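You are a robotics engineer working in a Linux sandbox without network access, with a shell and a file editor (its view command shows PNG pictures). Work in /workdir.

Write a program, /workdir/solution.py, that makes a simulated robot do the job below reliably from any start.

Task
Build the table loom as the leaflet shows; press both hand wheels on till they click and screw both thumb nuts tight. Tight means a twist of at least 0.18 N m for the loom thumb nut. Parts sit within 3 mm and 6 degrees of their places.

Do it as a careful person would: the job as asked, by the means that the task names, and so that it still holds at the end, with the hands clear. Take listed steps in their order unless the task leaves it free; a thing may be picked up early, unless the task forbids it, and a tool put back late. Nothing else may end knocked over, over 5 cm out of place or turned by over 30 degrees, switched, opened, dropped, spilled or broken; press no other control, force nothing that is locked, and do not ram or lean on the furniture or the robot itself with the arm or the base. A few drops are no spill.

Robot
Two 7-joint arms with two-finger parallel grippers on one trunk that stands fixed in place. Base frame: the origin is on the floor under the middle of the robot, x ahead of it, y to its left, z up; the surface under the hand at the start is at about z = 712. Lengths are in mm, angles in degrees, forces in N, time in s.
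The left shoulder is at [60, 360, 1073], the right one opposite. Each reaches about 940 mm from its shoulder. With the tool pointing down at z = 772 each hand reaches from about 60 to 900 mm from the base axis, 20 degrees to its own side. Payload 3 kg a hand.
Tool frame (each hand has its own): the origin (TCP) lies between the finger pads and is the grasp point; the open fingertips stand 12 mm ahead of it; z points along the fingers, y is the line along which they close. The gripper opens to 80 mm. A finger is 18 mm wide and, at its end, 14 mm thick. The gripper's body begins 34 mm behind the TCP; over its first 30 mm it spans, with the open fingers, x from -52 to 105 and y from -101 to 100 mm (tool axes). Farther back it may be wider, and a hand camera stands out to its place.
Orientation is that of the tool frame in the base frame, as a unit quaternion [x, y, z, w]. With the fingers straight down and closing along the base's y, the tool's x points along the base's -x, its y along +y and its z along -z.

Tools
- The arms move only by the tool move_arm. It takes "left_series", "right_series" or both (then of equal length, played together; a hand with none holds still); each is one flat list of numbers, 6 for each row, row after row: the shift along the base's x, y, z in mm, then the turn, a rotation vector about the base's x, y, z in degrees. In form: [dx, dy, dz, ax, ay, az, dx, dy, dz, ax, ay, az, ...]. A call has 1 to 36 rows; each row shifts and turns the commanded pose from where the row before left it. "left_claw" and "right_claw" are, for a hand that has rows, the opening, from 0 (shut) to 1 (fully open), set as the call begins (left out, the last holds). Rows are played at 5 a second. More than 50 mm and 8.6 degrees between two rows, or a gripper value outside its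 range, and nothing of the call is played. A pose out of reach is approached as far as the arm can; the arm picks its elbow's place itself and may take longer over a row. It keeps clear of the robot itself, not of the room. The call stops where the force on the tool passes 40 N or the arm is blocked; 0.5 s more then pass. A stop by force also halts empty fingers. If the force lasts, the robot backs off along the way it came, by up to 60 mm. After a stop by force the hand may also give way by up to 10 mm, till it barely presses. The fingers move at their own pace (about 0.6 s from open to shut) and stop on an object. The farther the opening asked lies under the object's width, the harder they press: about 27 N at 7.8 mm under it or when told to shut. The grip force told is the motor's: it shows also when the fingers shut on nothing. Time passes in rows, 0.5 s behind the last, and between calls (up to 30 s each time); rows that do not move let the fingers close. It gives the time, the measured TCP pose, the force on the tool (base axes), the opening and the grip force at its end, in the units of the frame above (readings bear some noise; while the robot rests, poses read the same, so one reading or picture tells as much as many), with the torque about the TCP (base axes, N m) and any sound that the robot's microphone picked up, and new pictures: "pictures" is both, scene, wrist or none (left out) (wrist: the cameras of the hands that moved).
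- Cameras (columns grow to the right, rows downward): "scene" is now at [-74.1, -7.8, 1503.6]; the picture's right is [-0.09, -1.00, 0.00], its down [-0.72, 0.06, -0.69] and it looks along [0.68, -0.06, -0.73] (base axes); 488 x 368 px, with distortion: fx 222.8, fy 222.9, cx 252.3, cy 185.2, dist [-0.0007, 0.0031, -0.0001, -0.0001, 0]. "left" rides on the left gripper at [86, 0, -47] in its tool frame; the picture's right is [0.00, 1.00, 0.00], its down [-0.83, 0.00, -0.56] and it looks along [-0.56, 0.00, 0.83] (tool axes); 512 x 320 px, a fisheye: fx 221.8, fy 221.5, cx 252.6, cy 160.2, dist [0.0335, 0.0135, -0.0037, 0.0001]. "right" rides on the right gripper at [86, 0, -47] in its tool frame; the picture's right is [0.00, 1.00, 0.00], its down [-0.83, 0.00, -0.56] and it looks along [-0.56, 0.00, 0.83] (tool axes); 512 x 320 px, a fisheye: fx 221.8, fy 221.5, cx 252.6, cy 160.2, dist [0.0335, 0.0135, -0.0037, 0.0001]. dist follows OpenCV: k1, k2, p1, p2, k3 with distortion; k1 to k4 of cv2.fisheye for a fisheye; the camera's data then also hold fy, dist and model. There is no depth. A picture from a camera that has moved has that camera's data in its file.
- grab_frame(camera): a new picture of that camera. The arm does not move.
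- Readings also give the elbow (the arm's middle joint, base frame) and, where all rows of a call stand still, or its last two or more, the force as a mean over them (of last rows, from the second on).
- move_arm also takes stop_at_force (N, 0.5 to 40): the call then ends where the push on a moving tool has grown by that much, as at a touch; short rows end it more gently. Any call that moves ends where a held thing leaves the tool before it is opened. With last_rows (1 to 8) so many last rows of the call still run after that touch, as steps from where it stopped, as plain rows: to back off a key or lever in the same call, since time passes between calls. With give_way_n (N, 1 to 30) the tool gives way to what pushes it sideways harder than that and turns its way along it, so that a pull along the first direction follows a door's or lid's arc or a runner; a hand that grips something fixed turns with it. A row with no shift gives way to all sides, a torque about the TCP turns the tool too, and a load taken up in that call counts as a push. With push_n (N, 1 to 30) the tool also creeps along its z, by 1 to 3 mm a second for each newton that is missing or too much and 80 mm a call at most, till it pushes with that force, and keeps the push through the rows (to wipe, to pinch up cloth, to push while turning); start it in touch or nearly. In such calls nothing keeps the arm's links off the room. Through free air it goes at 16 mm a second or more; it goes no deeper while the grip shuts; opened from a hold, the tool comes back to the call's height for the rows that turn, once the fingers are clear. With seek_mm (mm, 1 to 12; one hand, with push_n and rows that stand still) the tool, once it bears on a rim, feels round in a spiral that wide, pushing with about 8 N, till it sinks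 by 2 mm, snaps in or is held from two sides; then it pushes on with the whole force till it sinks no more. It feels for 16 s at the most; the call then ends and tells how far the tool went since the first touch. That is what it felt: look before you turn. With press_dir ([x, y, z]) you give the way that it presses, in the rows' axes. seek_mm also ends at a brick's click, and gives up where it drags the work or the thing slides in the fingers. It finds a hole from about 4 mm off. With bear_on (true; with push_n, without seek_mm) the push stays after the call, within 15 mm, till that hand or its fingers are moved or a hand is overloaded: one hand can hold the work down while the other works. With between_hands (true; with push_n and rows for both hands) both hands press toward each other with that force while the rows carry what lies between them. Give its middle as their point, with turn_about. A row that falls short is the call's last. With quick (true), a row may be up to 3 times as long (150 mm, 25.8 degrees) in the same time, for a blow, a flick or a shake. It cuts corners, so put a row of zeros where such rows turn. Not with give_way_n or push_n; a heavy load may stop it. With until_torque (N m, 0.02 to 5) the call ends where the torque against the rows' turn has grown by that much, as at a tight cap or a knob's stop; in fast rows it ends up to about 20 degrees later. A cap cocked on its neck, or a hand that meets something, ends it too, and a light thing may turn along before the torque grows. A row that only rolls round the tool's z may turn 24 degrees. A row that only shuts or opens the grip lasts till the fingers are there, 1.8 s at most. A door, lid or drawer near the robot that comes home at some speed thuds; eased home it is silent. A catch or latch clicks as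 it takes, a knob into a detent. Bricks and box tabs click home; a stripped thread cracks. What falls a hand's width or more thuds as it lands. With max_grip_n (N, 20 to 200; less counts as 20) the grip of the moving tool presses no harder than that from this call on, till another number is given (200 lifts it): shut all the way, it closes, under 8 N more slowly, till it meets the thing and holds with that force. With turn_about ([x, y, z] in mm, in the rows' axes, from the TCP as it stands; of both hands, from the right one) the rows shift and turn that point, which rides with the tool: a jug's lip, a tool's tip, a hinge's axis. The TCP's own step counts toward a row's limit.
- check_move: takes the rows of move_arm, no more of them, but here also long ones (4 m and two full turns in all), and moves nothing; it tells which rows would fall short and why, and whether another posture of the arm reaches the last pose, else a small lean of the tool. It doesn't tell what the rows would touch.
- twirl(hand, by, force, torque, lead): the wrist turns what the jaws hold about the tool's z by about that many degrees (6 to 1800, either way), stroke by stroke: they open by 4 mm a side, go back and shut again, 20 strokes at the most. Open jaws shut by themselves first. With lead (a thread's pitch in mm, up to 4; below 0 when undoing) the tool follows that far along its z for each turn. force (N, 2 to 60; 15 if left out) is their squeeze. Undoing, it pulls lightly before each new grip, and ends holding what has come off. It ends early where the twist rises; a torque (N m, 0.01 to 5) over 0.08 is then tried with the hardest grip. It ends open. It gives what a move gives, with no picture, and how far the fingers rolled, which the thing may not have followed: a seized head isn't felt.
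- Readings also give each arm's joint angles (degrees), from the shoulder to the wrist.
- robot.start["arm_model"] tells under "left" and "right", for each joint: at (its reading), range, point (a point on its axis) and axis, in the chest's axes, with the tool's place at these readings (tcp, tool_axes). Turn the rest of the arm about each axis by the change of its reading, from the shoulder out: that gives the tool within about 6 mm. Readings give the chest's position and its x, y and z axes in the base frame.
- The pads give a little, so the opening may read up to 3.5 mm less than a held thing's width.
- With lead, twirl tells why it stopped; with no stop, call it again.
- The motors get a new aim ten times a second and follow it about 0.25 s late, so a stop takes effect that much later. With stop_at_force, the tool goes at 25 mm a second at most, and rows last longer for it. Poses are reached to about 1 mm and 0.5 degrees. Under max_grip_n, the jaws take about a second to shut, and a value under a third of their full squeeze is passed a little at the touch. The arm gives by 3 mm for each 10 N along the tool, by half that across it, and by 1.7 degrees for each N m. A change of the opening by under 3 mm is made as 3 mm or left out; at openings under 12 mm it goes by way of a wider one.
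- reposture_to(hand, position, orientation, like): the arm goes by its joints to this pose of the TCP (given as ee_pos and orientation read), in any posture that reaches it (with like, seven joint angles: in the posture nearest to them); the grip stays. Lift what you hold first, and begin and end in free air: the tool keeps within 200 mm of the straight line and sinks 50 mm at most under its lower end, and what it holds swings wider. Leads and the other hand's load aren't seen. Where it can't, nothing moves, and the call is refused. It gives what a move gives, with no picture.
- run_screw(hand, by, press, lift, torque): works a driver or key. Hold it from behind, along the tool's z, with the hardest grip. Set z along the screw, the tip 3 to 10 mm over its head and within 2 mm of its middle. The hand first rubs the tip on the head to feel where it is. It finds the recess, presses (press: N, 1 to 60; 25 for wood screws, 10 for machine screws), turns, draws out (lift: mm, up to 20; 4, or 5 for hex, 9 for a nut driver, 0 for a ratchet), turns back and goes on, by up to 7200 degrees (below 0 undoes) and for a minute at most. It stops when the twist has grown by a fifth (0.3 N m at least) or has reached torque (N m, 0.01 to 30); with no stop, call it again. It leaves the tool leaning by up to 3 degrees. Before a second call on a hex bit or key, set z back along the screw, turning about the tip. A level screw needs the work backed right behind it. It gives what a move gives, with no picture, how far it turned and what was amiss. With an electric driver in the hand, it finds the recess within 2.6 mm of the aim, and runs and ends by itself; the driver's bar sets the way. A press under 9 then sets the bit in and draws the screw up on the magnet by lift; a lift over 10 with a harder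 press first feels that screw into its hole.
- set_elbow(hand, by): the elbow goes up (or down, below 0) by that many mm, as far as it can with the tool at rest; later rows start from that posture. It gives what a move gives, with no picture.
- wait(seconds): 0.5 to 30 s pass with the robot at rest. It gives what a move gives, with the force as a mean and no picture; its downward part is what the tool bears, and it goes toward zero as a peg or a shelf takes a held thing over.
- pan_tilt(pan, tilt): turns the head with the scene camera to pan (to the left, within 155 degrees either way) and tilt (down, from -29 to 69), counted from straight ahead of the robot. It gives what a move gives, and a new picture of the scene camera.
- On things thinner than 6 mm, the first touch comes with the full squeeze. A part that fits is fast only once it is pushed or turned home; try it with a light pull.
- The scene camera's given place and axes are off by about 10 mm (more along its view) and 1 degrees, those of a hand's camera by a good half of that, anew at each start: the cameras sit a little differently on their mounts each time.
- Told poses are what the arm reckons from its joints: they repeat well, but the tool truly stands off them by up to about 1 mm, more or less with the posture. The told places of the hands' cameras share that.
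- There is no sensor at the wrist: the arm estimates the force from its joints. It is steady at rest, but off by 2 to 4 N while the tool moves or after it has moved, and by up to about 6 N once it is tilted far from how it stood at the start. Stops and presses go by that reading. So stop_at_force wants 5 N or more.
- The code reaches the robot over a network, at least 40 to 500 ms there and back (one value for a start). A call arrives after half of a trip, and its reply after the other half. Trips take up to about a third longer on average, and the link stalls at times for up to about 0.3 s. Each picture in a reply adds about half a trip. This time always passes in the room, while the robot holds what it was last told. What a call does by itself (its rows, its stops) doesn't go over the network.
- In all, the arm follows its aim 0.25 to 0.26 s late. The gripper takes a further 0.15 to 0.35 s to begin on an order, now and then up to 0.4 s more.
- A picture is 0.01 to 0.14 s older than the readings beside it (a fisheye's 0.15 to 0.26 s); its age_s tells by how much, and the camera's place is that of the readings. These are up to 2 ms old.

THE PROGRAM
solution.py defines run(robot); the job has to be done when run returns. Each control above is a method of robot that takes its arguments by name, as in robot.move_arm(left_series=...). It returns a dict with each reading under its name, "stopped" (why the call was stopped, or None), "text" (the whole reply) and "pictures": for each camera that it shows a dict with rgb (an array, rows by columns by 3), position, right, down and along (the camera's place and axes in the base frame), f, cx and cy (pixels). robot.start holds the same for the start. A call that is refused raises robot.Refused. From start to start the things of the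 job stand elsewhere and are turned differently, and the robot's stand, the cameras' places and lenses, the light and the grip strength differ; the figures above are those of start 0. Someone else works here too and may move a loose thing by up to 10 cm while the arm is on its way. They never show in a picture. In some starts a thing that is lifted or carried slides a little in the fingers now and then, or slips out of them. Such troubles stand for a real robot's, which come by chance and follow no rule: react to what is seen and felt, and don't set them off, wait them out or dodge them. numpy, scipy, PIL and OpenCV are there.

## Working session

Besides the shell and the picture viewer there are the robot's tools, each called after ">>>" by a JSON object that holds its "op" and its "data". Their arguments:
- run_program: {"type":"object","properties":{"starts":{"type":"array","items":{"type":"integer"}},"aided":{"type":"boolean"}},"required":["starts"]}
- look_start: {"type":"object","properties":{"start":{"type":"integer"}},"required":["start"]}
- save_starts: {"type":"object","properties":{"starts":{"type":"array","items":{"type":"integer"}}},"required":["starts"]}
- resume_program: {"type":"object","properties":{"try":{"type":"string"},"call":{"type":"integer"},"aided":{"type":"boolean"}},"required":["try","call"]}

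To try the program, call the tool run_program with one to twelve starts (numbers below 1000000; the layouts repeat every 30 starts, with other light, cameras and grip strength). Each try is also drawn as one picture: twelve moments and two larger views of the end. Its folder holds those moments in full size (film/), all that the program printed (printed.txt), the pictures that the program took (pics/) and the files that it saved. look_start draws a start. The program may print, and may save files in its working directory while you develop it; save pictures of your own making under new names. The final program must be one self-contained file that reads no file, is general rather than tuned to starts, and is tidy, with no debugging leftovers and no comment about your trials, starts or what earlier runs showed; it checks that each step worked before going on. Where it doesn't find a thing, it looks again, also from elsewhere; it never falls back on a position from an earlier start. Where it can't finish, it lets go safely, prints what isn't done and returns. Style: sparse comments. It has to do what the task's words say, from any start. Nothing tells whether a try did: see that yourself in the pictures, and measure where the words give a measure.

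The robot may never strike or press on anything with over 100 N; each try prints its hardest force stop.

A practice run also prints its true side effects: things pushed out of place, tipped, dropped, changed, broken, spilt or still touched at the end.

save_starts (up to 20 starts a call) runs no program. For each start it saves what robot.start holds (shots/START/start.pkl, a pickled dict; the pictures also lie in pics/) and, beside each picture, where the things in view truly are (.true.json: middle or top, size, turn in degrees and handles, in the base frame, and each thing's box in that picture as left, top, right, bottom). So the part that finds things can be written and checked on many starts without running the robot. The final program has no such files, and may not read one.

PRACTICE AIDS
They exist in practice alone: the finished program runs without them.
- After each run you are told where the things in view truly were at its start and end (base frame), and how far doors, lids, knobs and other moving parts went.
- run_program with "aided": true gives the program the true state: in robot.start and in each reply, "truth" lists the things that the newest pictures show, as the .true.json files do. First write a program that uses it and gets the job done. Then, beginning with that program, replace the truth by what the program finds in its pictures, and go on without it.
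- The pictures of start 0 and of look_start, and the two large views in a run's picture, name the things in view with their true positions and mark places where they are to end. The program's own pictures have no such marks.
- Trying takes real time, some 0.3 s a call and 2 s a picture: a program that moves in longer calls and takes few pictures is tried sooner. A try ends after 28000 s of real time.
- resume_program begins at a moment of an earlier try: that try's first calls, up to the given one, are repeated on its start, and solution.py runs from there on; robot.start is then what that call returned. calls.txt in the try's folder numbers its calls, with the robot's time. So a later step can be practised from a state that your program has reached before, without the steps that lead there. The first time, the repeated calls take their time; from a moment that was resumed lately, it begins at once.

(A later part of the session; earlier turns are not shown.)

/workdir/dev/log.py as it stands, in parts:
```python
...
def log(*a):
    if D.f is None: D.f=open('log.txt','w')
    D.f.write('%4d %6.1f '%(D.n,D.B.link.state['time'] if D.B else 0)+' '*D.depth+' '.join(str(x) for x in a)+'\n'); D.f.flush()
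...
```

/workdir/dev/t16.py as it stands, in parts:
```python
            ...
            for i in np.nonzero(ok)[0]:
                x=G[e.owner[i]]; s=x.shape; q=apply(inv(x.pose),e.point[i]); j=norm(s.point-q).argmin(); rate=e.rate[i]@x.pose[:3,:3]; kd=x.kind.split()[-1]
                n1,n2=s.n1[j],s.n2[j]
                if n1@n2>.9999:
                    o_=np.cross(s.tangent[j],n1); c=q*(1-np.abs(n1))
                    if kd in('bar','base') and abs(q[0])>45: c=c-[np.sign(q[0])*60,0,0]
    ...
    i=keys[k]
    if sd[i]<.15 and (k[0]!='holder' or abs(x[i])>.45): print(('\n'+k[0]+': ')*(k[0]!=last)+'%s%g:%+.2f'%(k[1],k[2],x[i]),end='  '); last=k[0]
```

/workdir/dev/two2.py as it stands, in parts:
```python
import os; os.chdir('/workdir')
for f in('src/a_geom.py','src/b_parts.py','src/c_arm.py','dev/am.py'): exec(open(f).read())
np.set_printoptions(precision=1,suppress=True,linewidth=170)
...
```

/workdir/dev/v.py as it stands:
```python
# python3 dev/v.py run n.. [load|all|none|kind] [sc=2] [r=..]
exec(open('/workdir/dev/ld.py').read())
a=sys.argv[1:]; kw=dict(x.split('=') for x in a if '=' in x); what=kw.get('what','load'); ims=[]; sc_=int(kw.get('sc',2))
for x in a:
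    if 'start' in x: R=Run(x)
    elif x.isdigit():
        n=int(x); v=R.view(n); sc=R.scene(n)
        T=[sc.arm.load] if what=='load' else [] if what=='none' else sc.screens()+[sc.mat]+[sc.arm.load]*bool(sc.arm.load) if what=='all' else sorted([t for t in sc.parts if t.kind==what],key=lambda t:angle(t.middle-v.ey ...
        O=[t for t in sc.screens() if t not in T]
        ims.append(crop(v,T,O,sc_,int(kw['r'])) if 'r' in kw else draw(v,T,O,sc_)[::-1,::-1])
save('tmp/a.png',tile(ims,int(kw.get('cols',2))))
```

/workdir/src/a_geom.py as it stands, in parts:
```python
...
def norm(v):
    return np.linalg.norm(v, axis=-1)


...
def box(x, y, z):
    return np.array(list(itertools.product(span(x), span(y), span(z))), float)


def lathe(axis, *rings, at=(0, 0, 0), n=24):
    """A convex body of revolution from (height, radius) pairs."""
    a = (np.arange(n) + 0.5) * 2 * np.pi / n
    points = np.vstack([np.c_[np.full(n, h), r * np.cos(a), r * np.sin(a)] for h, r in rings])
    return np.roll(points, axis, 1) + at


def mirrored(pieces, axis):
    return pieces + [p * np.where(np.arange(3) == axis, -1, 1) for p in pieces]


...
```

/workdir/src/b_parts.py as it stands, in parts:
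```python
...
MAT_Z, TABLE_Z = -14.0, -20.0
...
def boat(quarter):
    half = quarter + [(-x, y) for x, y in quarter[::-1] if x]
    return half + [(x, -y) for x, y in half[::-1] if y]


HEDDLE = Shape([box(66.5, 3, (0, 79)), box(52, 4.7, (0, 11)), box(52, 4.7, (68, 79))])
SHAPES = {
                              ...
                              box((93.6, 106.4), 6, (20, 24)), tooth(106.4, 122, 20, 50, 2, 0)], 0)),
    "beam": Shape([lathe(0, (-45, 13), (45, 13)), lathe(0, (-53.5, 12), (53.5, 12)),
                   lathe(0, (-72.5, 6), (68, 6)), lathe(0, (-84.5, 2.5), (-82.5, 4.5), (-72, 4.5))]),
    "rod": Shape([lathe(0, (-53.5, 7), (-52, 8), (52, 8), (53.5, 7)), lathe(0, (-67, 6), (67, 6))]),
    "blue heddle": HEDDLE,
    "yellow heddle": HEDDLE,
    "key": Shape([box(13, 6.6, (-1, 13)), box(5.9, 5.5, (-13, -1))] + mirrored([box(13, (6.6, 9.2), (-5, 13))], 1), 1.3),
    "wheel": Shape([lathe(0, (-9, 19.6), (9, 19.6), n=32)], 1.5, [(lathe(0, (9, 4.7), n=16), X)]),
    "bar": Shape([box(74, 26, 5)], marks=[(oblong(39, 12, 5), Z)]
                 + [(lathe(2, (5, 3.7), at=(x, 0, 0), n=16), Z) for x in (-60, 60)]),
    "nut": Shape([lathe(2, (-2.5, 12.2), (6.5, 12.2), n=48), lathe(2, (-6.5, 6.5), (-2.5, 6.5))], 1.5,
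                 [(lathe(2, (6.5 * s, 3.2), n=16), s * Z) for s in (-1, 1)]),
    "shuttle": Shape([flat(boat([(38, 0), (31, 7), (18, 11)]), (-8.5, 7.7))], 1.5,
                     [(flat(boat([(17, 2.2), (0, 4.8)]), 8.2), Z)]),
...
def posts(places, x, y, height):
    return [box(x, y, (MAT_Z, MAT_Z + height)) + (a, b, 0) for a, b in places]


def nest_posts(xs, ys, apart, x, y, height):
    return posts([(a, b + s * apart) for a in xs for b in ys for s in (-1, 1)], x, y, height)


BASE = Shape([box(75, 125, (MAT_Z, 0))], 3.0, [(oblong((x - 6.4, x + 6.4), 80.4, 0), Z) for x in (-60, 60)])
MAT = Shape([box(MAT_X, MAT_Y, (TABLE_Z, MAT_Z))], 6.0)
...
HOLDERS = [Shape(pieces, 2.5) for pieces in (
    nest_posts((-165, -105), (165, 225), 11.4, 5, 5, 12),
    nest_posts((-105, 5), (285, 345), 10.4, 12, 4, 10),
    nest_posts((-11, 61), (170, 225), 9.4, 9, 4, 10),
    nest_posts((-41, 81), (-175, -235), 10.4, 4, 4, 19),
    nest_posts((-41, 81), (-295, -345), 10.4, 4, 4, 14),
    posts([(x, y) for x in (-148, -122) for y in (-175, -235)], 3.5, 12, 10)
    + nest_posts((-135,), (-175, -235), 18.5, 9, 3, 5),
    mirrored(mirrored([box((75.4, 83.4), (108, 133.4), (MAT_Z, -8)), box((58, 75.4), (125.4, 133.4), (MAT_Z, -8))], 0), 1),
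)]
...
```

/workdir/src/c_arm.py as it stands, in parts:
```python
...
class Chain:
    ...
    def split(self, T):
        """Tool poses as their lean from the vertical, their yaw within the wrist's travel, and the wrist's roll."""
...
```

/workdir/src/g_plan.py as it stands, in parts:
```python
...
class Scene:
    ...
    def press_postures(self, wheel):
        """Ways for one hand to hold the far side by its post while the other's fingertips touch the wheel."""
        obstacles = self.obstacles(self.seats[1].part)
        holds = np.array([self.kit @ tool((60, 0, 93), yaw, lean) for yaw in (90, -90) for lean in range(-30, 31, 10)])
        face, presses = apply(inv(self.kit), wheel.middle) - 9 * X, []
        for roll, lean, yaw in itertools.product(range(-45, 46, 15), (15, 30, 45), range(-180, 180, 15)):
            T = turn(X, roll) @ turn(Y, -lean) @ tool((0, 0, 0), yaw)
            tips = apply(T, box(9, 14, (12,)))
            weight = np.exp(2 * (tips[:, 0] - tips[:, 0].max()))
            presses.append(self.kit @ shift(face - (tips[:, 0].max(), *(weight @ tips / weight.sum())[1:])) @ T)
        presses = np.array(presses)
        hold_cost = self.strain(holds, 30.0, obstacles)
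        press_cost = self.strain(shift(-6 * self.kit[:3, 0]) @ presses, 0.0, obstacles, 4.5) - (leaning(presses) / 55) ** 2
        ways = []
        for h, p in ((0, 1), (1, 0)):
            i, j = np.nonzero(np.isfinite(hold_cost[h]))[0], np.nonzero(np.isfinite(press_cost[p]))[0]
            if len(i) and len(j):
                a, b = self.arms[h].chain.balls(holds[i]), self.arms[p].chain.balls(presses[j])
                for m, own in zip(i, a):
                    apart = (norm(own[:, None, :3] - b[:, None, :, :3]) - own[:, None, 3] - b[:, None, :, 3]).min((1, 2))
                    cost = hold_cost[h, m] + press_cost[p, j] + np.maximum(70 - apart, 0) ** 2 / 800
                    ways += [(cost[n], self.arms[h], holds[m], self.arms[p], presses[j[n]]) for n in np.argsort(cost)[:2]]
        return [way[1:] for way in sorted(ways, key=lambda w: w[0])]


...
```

View /workdir/tmp/a.png

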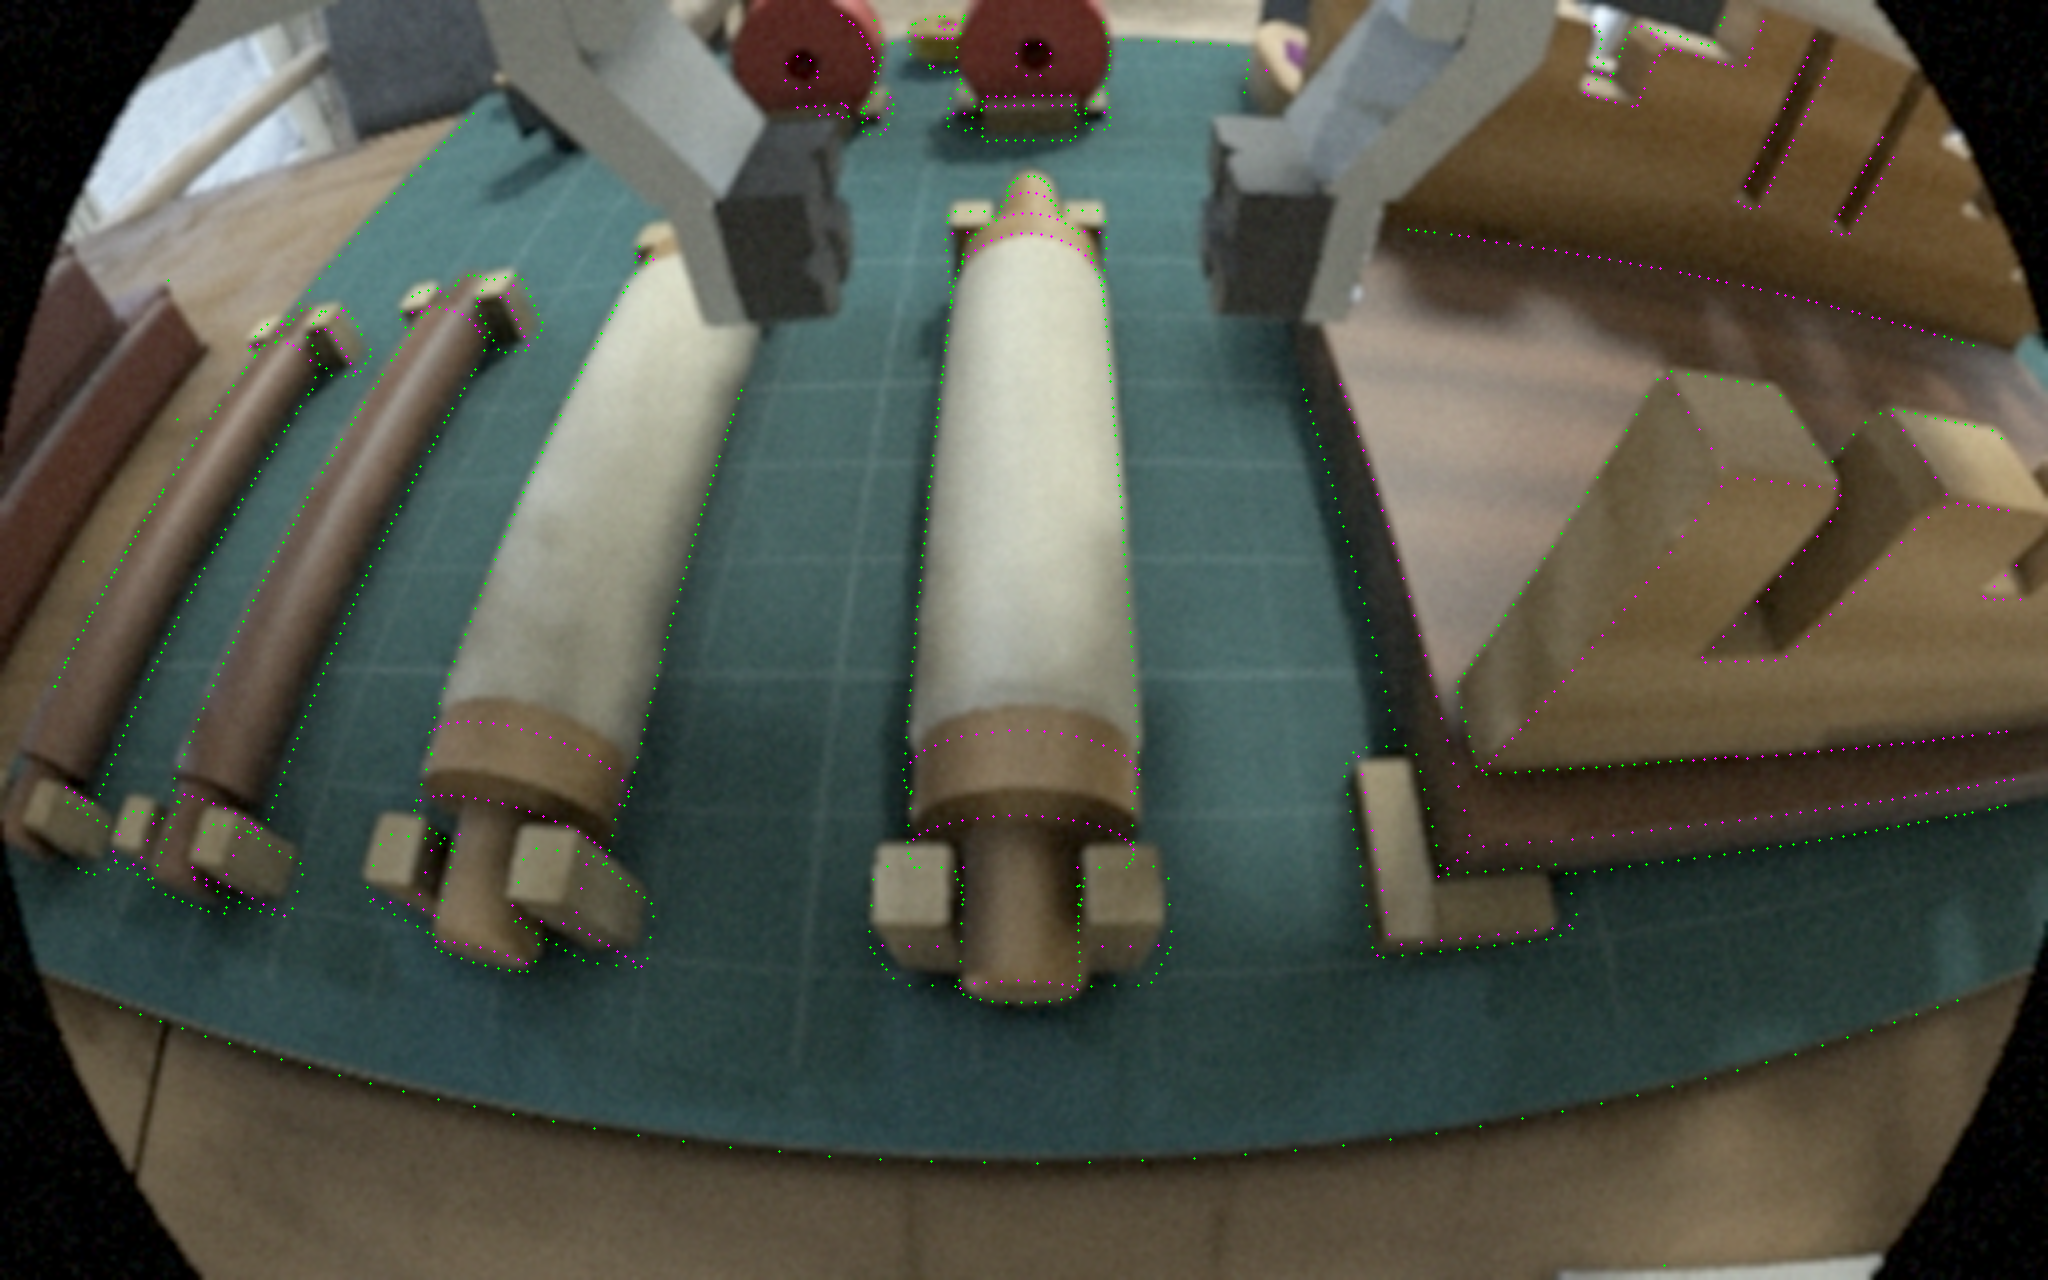

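```bash
cd /workdir; python3 - <<'EOF'
s=open('src/b_parts.py').read()
s=s.replace('lathe(0, (-45, 13), (45, 13)), lathe(0, (-53.5, 12), (53.5, 12))','lathe(0, (-43.5, 12.8), (43.5, 12.8)), lathe(0, (-52, 12), (52, 12))')
s=s.replace('lathe(0, (-53.5, 7), (-52, 8), (52, 8), (53.5, 7)), lathe(0, (-67, 6), (67, 6))','lathe(0, (-52, 8), (52, 8)), lathe(0, (-66.3, 6), (66.3, 6))')
s=s.replace('box(66.5, 3, (0, 79)), box(52, 4.7, (0, 11)), box(52, 4.7, (68, 79))','box(66.2, 3, (0, 79)), box(52.4, 4.9, (0, 10.5)), box(52.4, 4.9, (68.7, 79))')
s=s.replace('[box(13, 6.6, (-1, 13)), box(5.9, 5.5, (-13, -1))] + mirrored([box(13, (6.6, 9.2), (-5, 13))], 1)','[box(12.6, 6.6, (-0.6, 13)), box(5.9, 4.9, (-13, -0.6))] + mirrored([box(12.6, (6.6, 9), (-5.4, 13))], 1)')
s=s.replace('lathe(0, (-9, 19.6), (9, 19.6), n=32)], 1.5, [(lathe(0, (9, 4.7), n=16), X)]','lathe(0, (-8, 19.8), (8, 19.8), n=32)], 1.5, [(lathe(0, (8, 4.7), n=16), X)]')
s=s.replace('''    nest_posts((-165, -105), (165, 225), 11.4, 5, 5, 12),
    nest_posts((-105, 5), (285, 345), 10.4, 12, 4, 10),
    nest_posts((-11, 61), (170, 225), 9.4, 9, 4, 10),
    nest_posts((-41, 81), (-175, -235), 10.4, 4, 4, 19),
    nest_posts((-41, 81), (-295, -345), 10.4, 4, 4, 14),''','''    nest_posts((-165, -105), (165, 225), 11.4, 5, 5, 13),
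    nest_posts((-105, 5), (285, 345), 10.1, 12, 3.5, 9),
    nest_posts((-10, 60), (170, 225), 9.1, 8, 3.5, 9),
    nest_posts((-40, 80), (-175, -235), 10.1, 4, 3.5, 20),
    nest_posts((-40, 80), (-295, -345), 10.1, 4, 3.5, 14),''')
open('src/b_parts.py','w').write(s)
s=open('dev/t16.py').read()
s=s.replace("kd=x.kind.split()[-1]\n","""kd=x.kind.split()[-1]
                if kd=='holder':
                    hi=HOLDERS.index(s); kd='holder%d'%hi; C=np.array([[(-165,165),(-165,225),(-105,165),(-105,225)],[(-50,285),(-50,345)],[(25,170),(25,225)],[(20,-175),(20,-235)],[(20,-295),(20,-345)],[(-135,-175),(-135,-235)],[(0,0)]][hi]); q=q-np.r_[C[norm(C-q[:2]).argmin()],0]
""")
s=s.replace("if sd[i]<.15 and","if sd[i]<.25 and")
open('dev/t16.py','w').write(s)
EOF
export OMP_NUM_THREADS=1 OPENBLAS_NUM_THREADS=1; (python3 dev/t16.py 015_start22 015_start14 > tmp/o1.txt &  python3 dev/t16.py 015_start10 015_start12 > tmp/o2.txt; wait); cat tmp/o1.txt tmp/o2.txt | grep -v "^mat\|^base" | sed 's/\[0.8 0.  0.6\][^ ]*  //g'| sort -s -t: -k1,1; python3 dev/v.py 015_start22 330 456 513 524 what=all sc=2
```

```text
bar: +x74:-0.21  +y26:-0.19  +z5:+0.45  -z-5:-0.69  mark3.6:+0.12  mark12:-0.05  mark39:+0.25  
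bar: +x74:-0.07  +y26:-0.19  +z5:+0.23  -z-5:-0.57  mark3.6:+0.08  mark12:-0.09  mark39:+0.24  
beam: face-84.5:+0.06  face-72.5:+0.03  face-52:+0.36  face-43.5:-0.25  face43.5:-1.35  face52:-0.82  face68:-0.13  r4.5:-0.01  r5.9:+0.05  r11.9:+0.15  r12.7:-0.06  
beam: face-84.5:-0.04  face-72.5:-0.01  face-52:+0.18  face-43.5:-0.03  face43.5:-1.30  face52:+0.04  r4.5:+0.03  r5.9:+0.05  r11.9:+0.12  r12.7:+0.01  
heddle: +x52.4:+0.09  +x66.2:-0.09  +y3:-0.07  +y4.9:-0.00  +z10.5:+0.18  +z79:+0.24  -z0:-0.94  -z68.7:-0.18  
heddle: +x52.4:+0.05  +x66.2:-0.04  +y3:-0.08  +y4.9:+0.01  +z10.5:+0.01  +z79:-0.09  -z0:-0.50  -z68.7:+0.22  
holder0: +x5:-0.15  +y16.4:-0.45  +z-1:+0.11  -y6.4:-0.44  -z-14:-0.49  
holder0: +x5:-0.11  +y16.4:-0.45  +z-1:+0.09  -y6.4:-0.41  -z-14:-0.58  
holder1: +x67:-0.14  +y13.6:-0.11  +z-5:+0.02  -x43:-0.21  -y6.6:-0.05  -z-14:-0.59  
holder1: +x67:-0.09  +y13.6:-0.08  +z-5:+0.03  -x43:-0.19  -y6.6:-0.06  -z-14:-0.63  
holder2: +x43:-0.05  +y12.6:-0.19  +z-5:+2.42  -x27:-0.08  -y5.6:-0.14  -z-14:-0.44  
holder2: +x43:-0.10  +y12.6:-0.09  +z-5:+2.45  -x27:-0.01  -y5.6:-0.02  -z-14:-0.54  
holder3: +x64:-0.07  +y13.6:-0.12  +z6:+0.14  -x56:-0.16  -y6.6:-0.12  -z-14:-0.69  
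holder3: +x64:-0.04  +y13.6:-0.14  +z6:+0.08  -x56:-0.16  -y6.6:-0.13  -z-14:-0.71  
holder4: +x64:-0.07  +y13.6:-0.16  +z0:+0.14  -x56:-0.09  -y6.6:-0.11  
holder4: +x64:-0.11  +y13.6:-0.15  +z0:+0.13  -x56:-0.08  -y6.6:-0.18  -z-14:-0.67  
holder5: +x9:-0.13  +x16.5:-0.06  +y12:-0.09  +y21.5:-1.29  +z-9:+0.23  +z-4:-1.62  -x9.5:-0.32  -y15.5:+0.77  -z-14:-0.57  
holder5: +x9:-0.15  +x16.5:-0.05  +y12:-0.07  +y21.5:-1.30  +z-9:+0.16  +z-4:-1.70  -x9.5:-0.23  -y15.5:+0.78  -z-14:-0.64  
holder6: +x83.4:+0.09  +y133.4:-0.03  +z-8:-0.76  -x58:-1.30  -x75.4:-1.00  -y108:-1.25  -y125.4:-1.11  -z-14:-0.95  
holder6: +x83.4:+0.12  +y133.4:+0.07  +z-8:-0.90  -x58:-1.75  -x75.4:-1.24  -y108:-1.82  -y125.4:-1.09  -z-14:-0.85  
key: +x5.9:-0.08  +x12.6:-0.02  +y4.9:-0.13  +y9:+0.01  +z13:+0.20  -y6.6:+0.05  -z-13:-0.41  -z-5.4:-0.30  -z-0.6:-0.44  
key: +x5.9:+0.03  +x12.6:+0.04  +y4.9:-0.07  +y9:+0.00  +z13:+0.15  -y6.6:+0.04  -z-13:-0.17  -z-5.4:-0.02  -z-0.6:-0.16  
nut: r12.2:+0.31  
nut: face6.5:-0.15  mark3.1:-0.03  r12.2:+0.16  
rod: face52:-0.02  face66.3:-0.15  r5.9:+0.21  r7.9:+0.16  
rod: face52:-0.03  face66.3:+0.05  r5.9:+0.10  r7.9:+0.16  
shuttle: +y11:-0.51  +z7.7:-1.02  -z-8.5:+0.20  [0.3 1.  0. ]16:-0.43  [0.7 0.7 0. ]27:-0.53  
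shuttle: +y11:-0.75  +z7.7:+0.35  +z8.2:+0.46  -z-8.5:-0.80  [0.3 1.  0. ]16:-0.52  [0.7 0.7 0. ]27:-0.56  mark4.7:+0.15  mark17:+0.05  
side: +x12.6:-0.10  +x34:-0.14  +x55.6:-0.17  +x93.6:-0.12  +x122:-0.10  +y6:-0.15  +z20:+0.49  +z24:+0.28  +z36:+0.30  +z50:+0.22  +z102:+0.30  -x19.4:-0.10  -x68.4:-0.27  -x106.4:-0.28  -z-10:-0.65  -z0:-0.61  face123:-0.10  r2.9:-0.08  
side: +x12.6:-0.15  +x34:-0.24  +x55.6:-0.20  +x93.6:-0.21  +x122:-0.13  +y6:-0.09  +z20:+0.39  +z24:+0.26  +z36:+0.33  +z50:+0.16  +z102:+0.18  -x19.4:-0.09  -x68.4:-0.19  -x106.4:-0.21  -z-10:-0.43  -z0:-0.51  face123:+0.02  r2.9:-0.15  
wheel: face8:-0.36  r19.7:+0.07  
wheel: face8:-0.31  mark4.6:-0.01  r19.7:+0.05  
```

View /workdir/tmp/a.png

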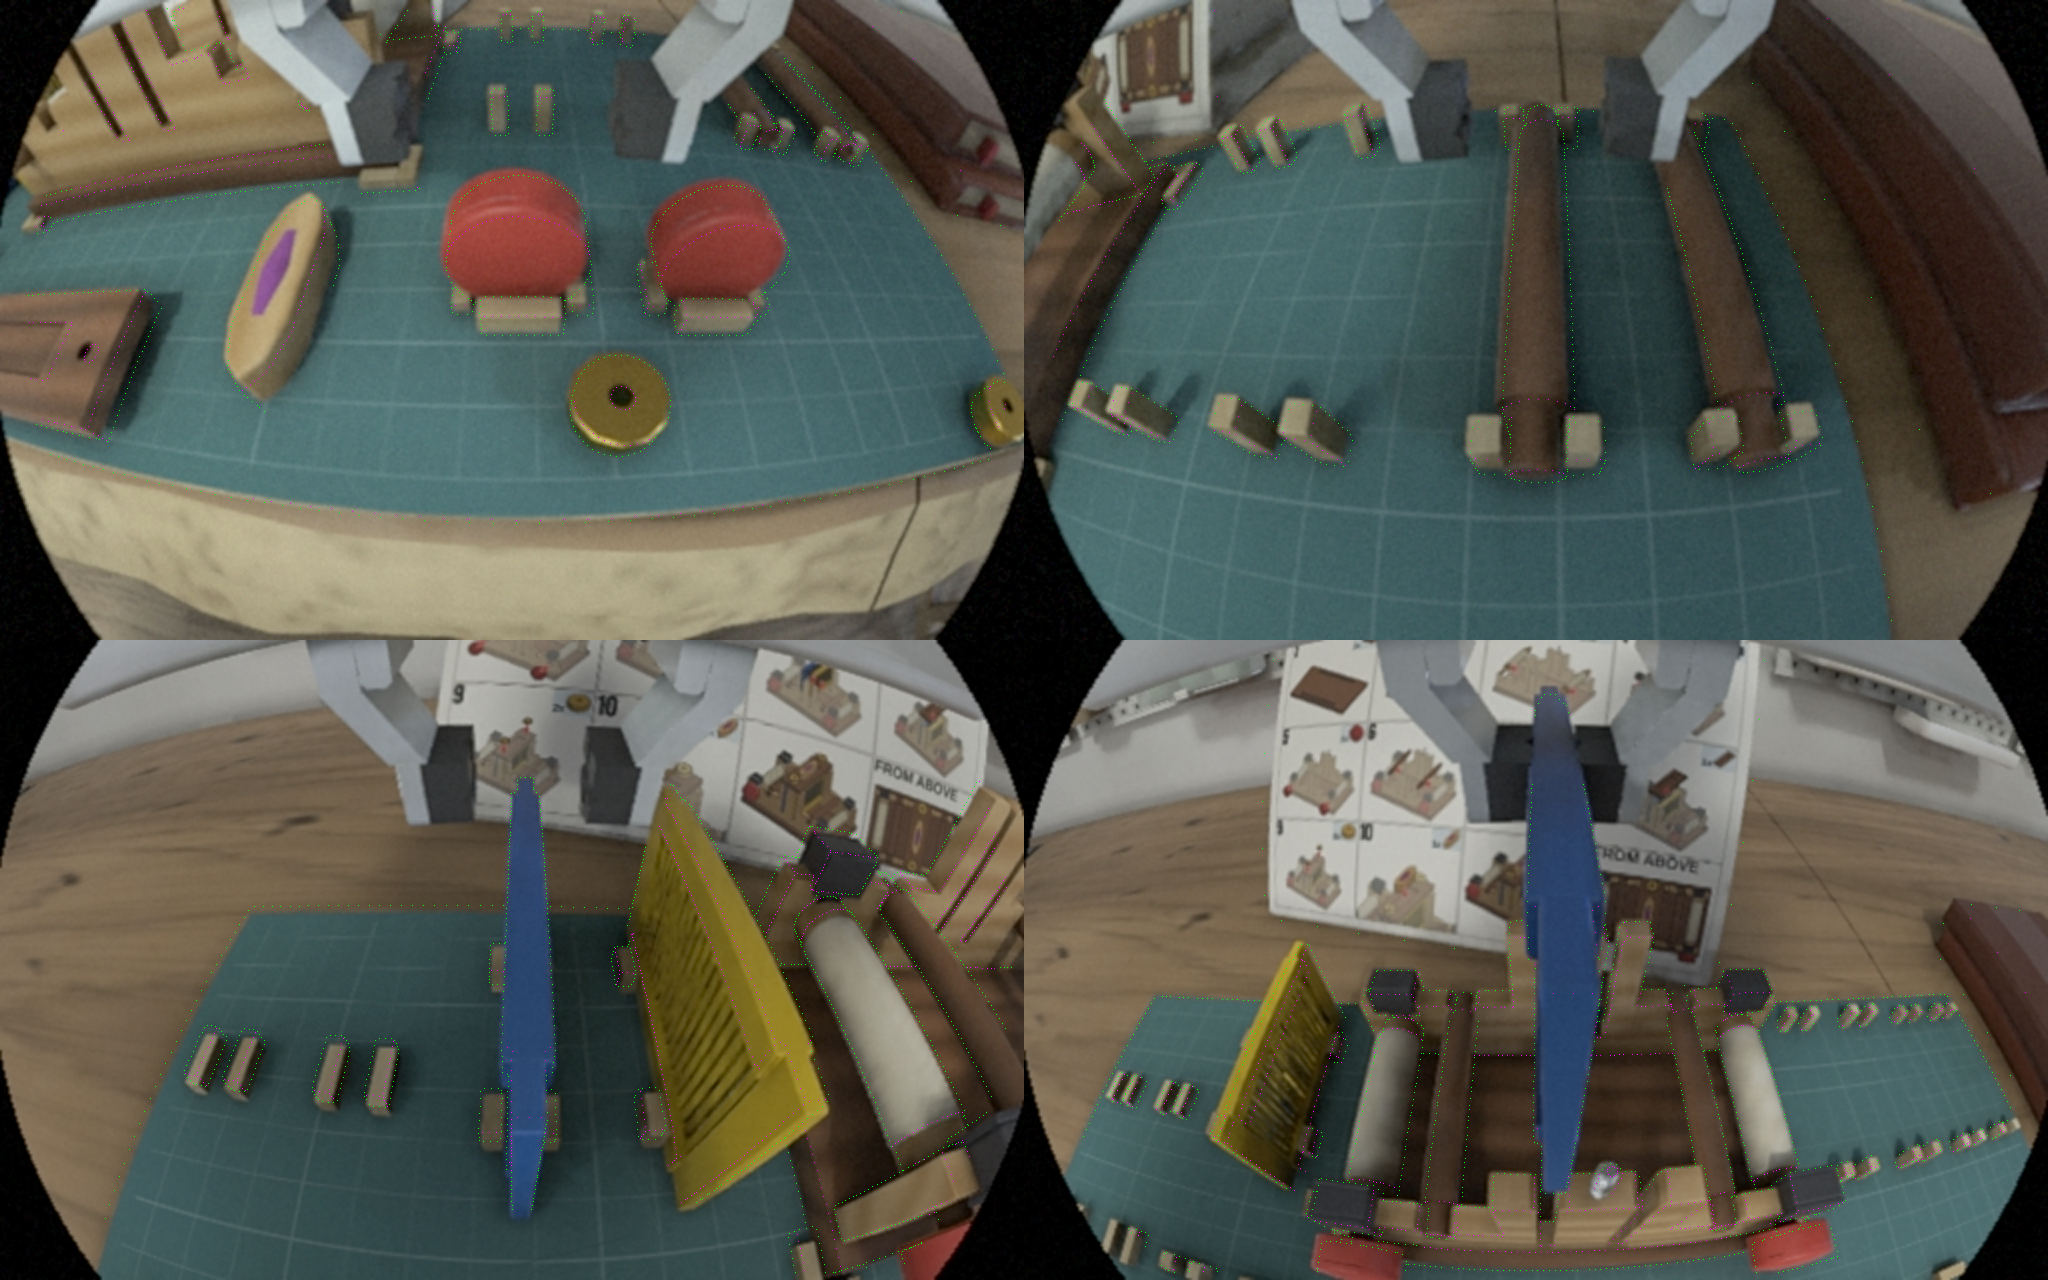

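```bash
cd /workdir; python3 - <<'EOF'
s=open('src/b_parts.py').read()
s=s.replace('lathe(0, (-43.5, 12.8), (43.5, 12.8))','lathe(0, (-43.2, 12.8), (42.2, 12.8))')
s=s.replace('lathe(0, (-8, 19.8), (8, 19.8), n=32)], 1.5, [(lathe(0, (8, 4.7), n=16), X)]','lathe(0, (-7.6, 19.9), (7.6, 19.9), n=32)], 1.5, [(lathe(0, (7.8, 4.7), n=16), X)]')
s=s.replace('11.4, 5, 5, 13)','11.4, 5, 4.6, 13)').replace('9.1, 8, 3.5, 9)','9.1, 8, 3.5, 12)')
s=s.replace('''3.5, 12, 10)
    + nest_posts((-135,), (-175, -235), 18.5, 9, 3, 5),''','''3.4, 12, 8)
    + nest_posts((-135,), (-175, -235), 17.4, 9, 2.8, 5),''')
s=s.replace('mirrored(mirrored([box((75.4, 83.4), (108, 133.4), (MAT_Z, -8)), box((58, 75.4), (125.4, 133.4), (MAT_Z, -8))], 0), 1)','mirrored(mirrored(posts([(80, 121.7)], 3.5, 11.7, 5) + posts([(68.2, 130)], 8.3, 3.5, 5), 0), 1)')
s=s.replace('box(x, y, (MAT_Z, MAT_Z + height))','box(x, y, (MAT_Z + 0.6, MAT_Z + height))').replace('box(75, 125, (MAT_Z, 0))','box(75, 125, (MAT_Z + 0.6, 0))')
s=s.replace('(-2.5, 12.2), (6.5, 12.2)','(-2.5, 12.4), (6.5, 12.4)').replace('boat([(38, 0), (31, 7), (18, 11)]), (-8.5, 7.7)','boat([(37.5, 0), (30.6, 6.6), (18, 10.4)]), (-8.2, 7.5)')
open('src/b_parts.py','w').write(s)
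s=open('src/g_plan.py').read()
s=s.replace("wheel.middle) - 9 * X","wheel.middle) - 8 * X")
open('src/g_plan.py','w').write(s)
EOF
cat > L <<'EOF'
#!/bin/bash
# L run from to [grep -v pattern]
awk -v a=$2 -v b=$3 '$1>=a && $1<=b' /workdir/runs/$1/log.txt | grep -v "${4:-zzzz}" | sed 's/^ *\([0-9]*\) *[0-9.]* */\1 /; s/-0\.0/0/g; s/\([ []\)0\.0/\10/g; s/move_arm //; s/stopped in row [0-9]* ([a-z]* hand): //' | cut -c1-${W:-190}
EOF
chmod +x L; ./L 015_start22 206 450 "kit \|let_go\|check_seat -> True\|grasp\|carry\|put r\|put l" | awk '!(/track/ && $1==p){print} {p=/track/?$1:0}'
```

```text
206 track beam (v206) mark 0.68 [0.6 0.4 0.1 0 0 -0.3] TRUE err[-0.4 1.1 2.2] yaw 179.9/90 tilt 0.2/90
206 check_seat -> False !!
206 ===== far left key cpu 41
206 inspect key[-200.9 300.0 -2.8]
210 track key (v210) mark 1.50 [1.7 1.6 -1.9 -1.4 1.6 -0.8] TRUE err[0.6 0.5 -2.1] yaw 138.4/138 tilt 2.1/0
212 track key (v210,v212) mark 1.15 [-0.1 1.7 0.8 1.8 -1.5 -0.4] TRUE err[-0.4 0.2 0.6] yaw 138.6/138 tilt 2.3/0
212 identify (v210,v212) key[-201.7 301.4 -1.4] mark 1.12 rival 0.80 up [0 0 1.0]
212 inspect -> key[-201.7 301.4 -1.4] up[0 0 1.0]TRUE err[-1.1 0 1.2] yaw 137.3/138 tilt 0/0
212 plan -> r c1.2 w18 o34 pick(l0 y137 m27) put(l0 y89 m42) hold[0 0 10.0] near right key
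215 track key (v215) mark 1.56 [-0.5 0.9 -0.2 -0.5 -0.3 1.2] TRUE err[-2.3 1.9 1.1] yaw 138.6/138 tilt 0.6/0
220 . r [511.2 193.0 742.0] F [-0.6 -0.2 1.1] w 34.0 
222 . r [511.8 193.6 767.0] F [-0.6 0 1.3] w 17.7 
226 track key (v226) mark 1.19 [-0.4 0.7 -0.6 -0.2 0.5 0.1] TRUE err[-0.7 3.0 1.3] yaw 90.0/90 tilt 0.7/1
229 track key (v229) mark 1.20 [0.1 -0.2 0.3 -0.1 0.5 -0.1] TRUE err[-0.8 2.7 1.2] yaw 90.1/90 tilt 0.4/1
234 . r [655.2 -208.4 794.3] F [-0.5 0.7 1.2] w 17.7 touch
234 lower -> -0.41
237 track key (v237) mark 1.55 [0.2 0.2 -0.8 0.7 0.6 0] TRUE err[-0.2 2.5 1.0] yaw 90.1/90 tilt 1.0/0
237 ===== far left key cpu 44
237 inspect key[-203.9 247.8 -2.5]
241 track key (v241) mark 1.45 [-0.7 2.4 -0.8 -1.2 0 -0.3] TRUE err[-0.8 2.4 -0.7] yaw 118.5/119 tilt 1.2/0
243 track key (v241,v243) mark 1.16 [-0.5 1.6 1.0 -1.1 -1.2 -0.8] TRUE err[-0.4 0.8 1.3] yaw 118.1/119 tilt 1.6/0
243 identify (v241,v243) key[-204.5 249.5 -1.4] mark 1.19 rival 0.65 up [0 0 1.0]
243 inspect -> key[-204.5 249.5 -1.4] up[0 0 1.0]TRUE err[-0.5 0.9 1.3] yaw 117.9/119 tilt 0/0
243 plan -> l c1.2 w18 o34 pick(l0 y-62 m40) put(l0 y-89 m30) hold[0 0 10.0] near left key
246 track key (v246) mark 1.45 [0.5 -0.5 -0.3 0 0 -0.6] TRUE err[-1.0 -0.3 0.2] yaw 117.4/119 tilt 0.1/0
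251 . l [509.8 138.7 741.7] F [-0.3 0 1.1] w 34.5 
253 . l [509.7 139.4 766.5] F [0.5 0.3 -0.5] w 17.7 
255 track key (v255) mark 1.23 [-0.8 -0.6 0 0.1 1.0 -0.2] TRUE err[-0.8 -0.9 -0.1] yaw 90.0/90 tilt 1.1/0
260 track key (v260) mark 1.21 [-0.4 0.1 0 -0.1 0.3 0] TRUE err[-0.7 -1.3 0.1] yaw 89.8/90 tilt 0.5/1
265 . l [654.8 -9.4 793.7] F [-0.2 -0.3 4.1] w 17.7 
265 lower -> -0.57
268 track key (v268) mark 1.69 [0.3 0 -1.0 0.6 0.4 -0.6] TRUE err[-0.8 0.3 -0.7] yaw 89.5/90 tilt 0.9/0
268 ===== far left key cpu 47
268 plan -> r c1.8 w18 o34 pick(l0 y158 m37) put(l0 y90 m26) hold[0 0 10.0] far right key
272 track key (v272) mark 1.69 [-0.5 0.7 0.3 0 0 0.8] TRUE err[-1.6 0.8 1.3] yaw 159.8/159 tilt 0/0
277 . r [604.3 -12.8 743.4] F [-1.2 0.3 2.8] w 34.5 
279 . r [604.4 -12.5 768.1] F [-0.4 0.9 2.5] w 17.7 
283 track key (v283) mark 1.20 [-0.8 0.4 -0.8 0 -0.9 0.1] TRUE err[-0.8 2.2 1.9] yaw 90.3/90 tilt 1.0/0
288 track key (v288) mark 1.25 [0.2 -0.4 0.3 0.1 2.0 -0.1] TRUE err[-0.9 1.8 1.5] yaw 90.5/90 tilt 1.5/1
293 track key (v293) mark 1.18 [-0.3 0.5 -0.3 0 0.4 0.2] TRUE err[-0.1 2.5 2.2] yaw 89.8/90 tilt 0.2/2
298 . r [775.6 -209.2 794.9] F [-2.0 1.0 5.9] w 17.7 
298 lower -> -0.30
301 track key (v301) mark 1.77 [0.9 -0.1 -0.9 -0.1 0 0.9] TRUE err[-0.7 2.0 1.4] yaw 90.9/90 tilt 0.1/0
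301 ===== far left key cpu 49
301 plan -> r c1.8 w18 o34 pick(l0 y-30 m43) put(l0 y-90 m5) hold[0 0 10.0] far left key
304 track key (v304) mark 1.40 [2.0 -0.9 -0.3 -0.4 0.2 -0.9] TRUE err[1.3 0.2 1.2] yaw 149.4/150 tilt 0.3/0
309 . r [578.6 -419.6 742.1] F [0 -0.4 2.4] w 34.5 
311 . r [578.9 -420.1 766.8] F [-1.0 0.5 0.4] w 17.7 
315 track key (v315) mark 1.15 [-0.5 0.1 -0.7 0 1.4 0] TRUE err[0.1 -0.4 1.0] yaw 90.3/90 tilt 1.3/0
318 track key (v318) mark 1.01 [-0.1 0 0.1 0.1 0.2 0] TRUE err[0.4 -0.6 1.1] yaw 90.3/90 tilt 0.3/1
323 . r [774.7 -9.4 793.3] F [-1.9 -2.1 6.6] w 17.7 
323 lower -> -0.52
326 track key (v326) mark 1.58 [0.4 -0.1 -1.6 -0.7 0.9 0] TRUE err[-0.2 -0.9 0.3] yaw 90.0/90 tilt 1.1/0
326 ===== left wheel cpu 51
326 plan -> r c4.1 w39 o46 pick(l0 y0 m44) put(l29 y0 m24) hold[0 0 8.0] left wheel
330 track wheel (v330) mark 1.57 [0.3 0.2 -0.1 0 -0.1 2.6] TRUE err[1.4 1.5 2.0] yaw 2.9/90 tilt 0.3/90
335 . r [581.5 -282.7 747.0] F [-0.6 -0.1 2.5] w 45.5 
337 . r [580.7 -282.5 772.2] F [-0.4 -0.2 0.3] w 38.6 
341 track wheel (v341) mark 1.21 [-0.8 0.4 -1.6 -0.1 0.9 0] TRUE err[2.1 1.8 1.2] yaw 179.7/88 tilt 30.0/90
346 track wheel (v346) mark 1.23 [0.4 -0.1 -0.4 0 -0.1 0] TRUE err[1.6 1.3 2.0] yaw 0/88 tilt 30.2/91
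351 . r [633.7 -6.7 769.2] F [-0.8 0.3 1.9] w 38.6 
351 lower -> -2.62
354 track wheel (v354) mark 1.60 [0.5 -0.4 0.4 -0.3 0.8 0.2] TRUE err[-0.6 2.6 2.7] yaw 0.2/89 tilt 30.2/91
354 ===== left wheel cpu 52
354 press left wheel
355 . r [601.9 -6.4 859.6] F [-0.5 -0.8 2.0] w 45.5 
356 . r [774.8 -108.5 886.5] F [-0.3 -0.5 1.7] w 29.7 
357 . r [774.5 -108.2 872.5] F [-1.2 -1.2 2.2] w 29.7 
358 . r [775.9 -107.5 871.3] F [-0.3 0.1 1.2] w 29.7 
359 . r [774.4 -108.7 872.7] F [-1.2 0.5 1.2] w 29.7 
360 . r [774.5 -107.3 871.0] F [-1.6 -1.3 0.5] w 29.7 
361 . r [775.9 -108.5 827.1] F [-0.8 -0.5 0] w 29.7 
362 . r [775.8 -108.6 827.0] F [-1.2 -0.3 0.2] w 12.0 
363 . r [775.9 -108.6 827.0] F [-2.9 -0.8 7.4] w 12.0 
364 . l [585.0 -18.3 773.4] F [-1.2 -0.1 0.1] w 0 
365 . l [602.3 -16.6 775.4] F [-1.2 0 -1.4] w 0 
366 . l [603.5 -16.3 775.8] F [-0.6 0.5 -1.1] w 0 
367 . l [605.2 -16.8 775.0] F [-0.2 0.7 -0.6] w 0 
368 . l [606.5 -16.0 775.2] F [-0.1 -0.2 -0.6] w 0 
369 . l [607.7 -16.7 775.6] F [-0.3 0.3 -1.0] w 0 
370 . l [608.5 -17.1 775.6] F [-0.2 -0.1 -0.7] w 0 
371 . l [609.5 -17.0 775.9] F [-0.4 0.1 -0.7] w 0 
372 . l [610.6 -16.9 775.8] F [-2.8 -0.3 1.0] w 0 
373 . l [611.5 -16.8 775.9] F [-5.3 0.8 0.3] w 0 
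374 . l [612.0 -16.9 775.8] F [-6.2 0.8 2.6] w 0 
375 . l [612.5 -16.8 775.6] F [-8.5 -0.1 3.6] w 0 
376 . l [612.9 -16.8 775.5] F [-10.0 0.1 4.2] w 0 
377 . l [613.5 -16.8 775.7] F [-12.0 0.6 4.4] w 0 
378 . l [614.2 -16.9 775.6] F [-14.3 1.2 4.6] w 0 
379 . l [614.7 -16.9 775.4] F [-15.3 1.4 3.7] w 0 
380 . l [615.6 -17.3 775.3] F [-16.8 1.6 3.4] w 0 
381 . l [615.7 -17.3 775.2] F [-18.3 0.9 3.8] w 0 
382 . l [616.0 -17.4 775.2] F [-20.8 1.7 4.4] w 0 
383 . l [616.9 -17.4 775.3] F [-22.1 1.2 4.3] w 0 heard: snap
384 . l [592.8 -15.9 775.9] F [0 -1.0 0.8] w 0 
385 . l [586.1 -17.0 775.2] F [0.5 -0.3 0.1] w 0 
386 . r [776.4 -109.1 827.1] F [0.6 0 1.7] w 12.0 
387 . r [776.4 -109.1 827.0] F [0.5 0.1 1.1] w 29.9 
388 . r [775.1 -108.6 886.5] F [-1.3 0.6 0.3] w 29.9 
389 . l [418.7 540.5 1000.4] F [-0.6 -1.2 1.3] w 0 
389 ===== right wheel cpu 52
389 plan -> r c1.9 w39 o55 pick(l15 y1 m25) put(l21 y-1 m32) hold[-1.3 0 4.8] right wheel
392 track wheel (v392) mark 1.52 [0.6 0 -0.2 0 -0.2 0.7] TRUE err[-53.5 -333.8 -22.3] yaw 1.8/90 tilt 0.3/90
397 . r [581.3 -343.0 744.1] F [-1.3 -0.4 0.6] w 55.0 
399 . r [581.3 -342.5 769.0] F [-0.8 0.2 1.8] w 38.9 
403 track wheel (v403) mark 1.99 [-0.6 0.6 -0.3 -0.1 3.8 -0.1] TRUE err[-19.3 -199.1 22.7] yaw 0.9/90 tilt 16.0/90
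408 track wheel (v408) mark 2.00 [0.2 0.4 -0.1 -0.1 0.2 -0.1] TRUE err[-21.5 -200.0 2.3] yaw 0/90 tilt 15.5/90
413 . r [633.6 -211.6 768.8] F [-2.8 -0.3 1.5] w 38.9 
413 lower -> -2.84
416 track wheel (v416) mark 1.95 [0.6 -0.3 0 0.2 1.1 0] TRUE err[-3.4 -200.8 2.3] yaw 179.7/90 tilt 15.4/90
416 ===== right wheel cpu 53
416 press right wheel
417 . r [601.2 -211.1 843.8] F [-0.5 -0.3 1.1] w 46.0 
418 . r [775.8 -110.8 887.9] F [-1.5 -0.6 2.0] w 29.9 
419 . r [775.6 -110.5 872.5] F [-1.0 -0.5 1.9] w 29.9 
420 . r [775.2 -110.0 872.9] F [-0.3 -0.2 1.0] w 29.9 
421 . r [776.1 -110.4 871.9] F [-0.4 0.8 1.4] w 29.9 
422 . r [776.2 -110.3 873.1] F [0.5 0.2 0.6] w 29.9 
423 . r [774.3 -110.4 826.3] F [-0.8 0.3 1.3] w 29.9 
424 . r [774.7 -110.2 826.7] F [0.5 -1.0 1.0] w 12.0 
425 . r [775.1 -110.1 826.8] F [-3.0 -0.9 7.6] w 12.0 
426 . l [585.5 -197.1 768.0] F [-0.2 -0.6 -0.5] w 0 
427 . l [600.3 -199.2 769.0] F [1.6 -0.2 0.2] w 0 
428 . l [600.2 -198.6 767.9] F [1.0 0.1 -0.4] w 0 
429 . l [601.0 -198.6 769.4] F [1.1 0.2 0] w 0 
430 . l [600.3 -197.5 767.7] F [1.0 -1.3 0.6] w 0 
431 . l [601.7 -198.4 768.9] F [0.7 -1.1 0.1] w 0 
432 . l [602.5 -198.5 768.5] F [0.3 -1.3 -0.1] w 0 
433 . l [604.3 -197.8 769.0] F [0.1 -0.7 0.4] w 0 
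434 . l [605.4 -197.9 767.5] F [0.1 -0.3 1.0] w 0 
435 . l [606.5 -198.5 768.0] F [0 -0.4 0.6] w 0 
436 . l [607.2 -198.4 768.6] F [-0.1 -0.8 0.4] w 0 
437 . l [608.4 -198.4 768.8] F [-2.0 -0.3 0.1] w 0 
438 . l [609.3 -199.0 768.7] F [-4.4 0.1 0.5] w 0 
439 . l [609.9 -198.7 769.1] F [-4.4 -0.6 0.4] w 0 
440 . l [610.2 -198.8 768.8] F [-5.1 -1.0 1.0] w 0 
441 . l [610.9 -198.7 768.6] F [-7.0 -0.7 1.4] w 0 
442 . l [611.6 -198.8 768.6] F [-9.3 -0.9 0.8] w 0 
443 . l [611.9 -198.9 768.5] F [-10.4 -0.1 2.3] w 0 
444 . l [612.8 -199.0 768.5] F [-11.0 -1.2 2.1] w 0 
445 . l [613.4 -198.4 767.7] F [-11.0 -0.4 0.1] w 0 
446 . l [613.6 -199.3 767.7] F [-13.5 -0.4 0.1] w 0 
447 . l [614.9 -198.4 768.2] F [-16.0 0.3 0.8] w 0 heard: snap
448 . l [590.6 -197.8 767.6] F [1.8 -1.1 -0.2] w 0 
449 . l [584.7 -198.0 769.3] F [1.9 -0.6 -1.4] w 0 
450 . r [775.8 -110.0 826.8] F [2.3 0.7 -0.3] w 12.0 
```

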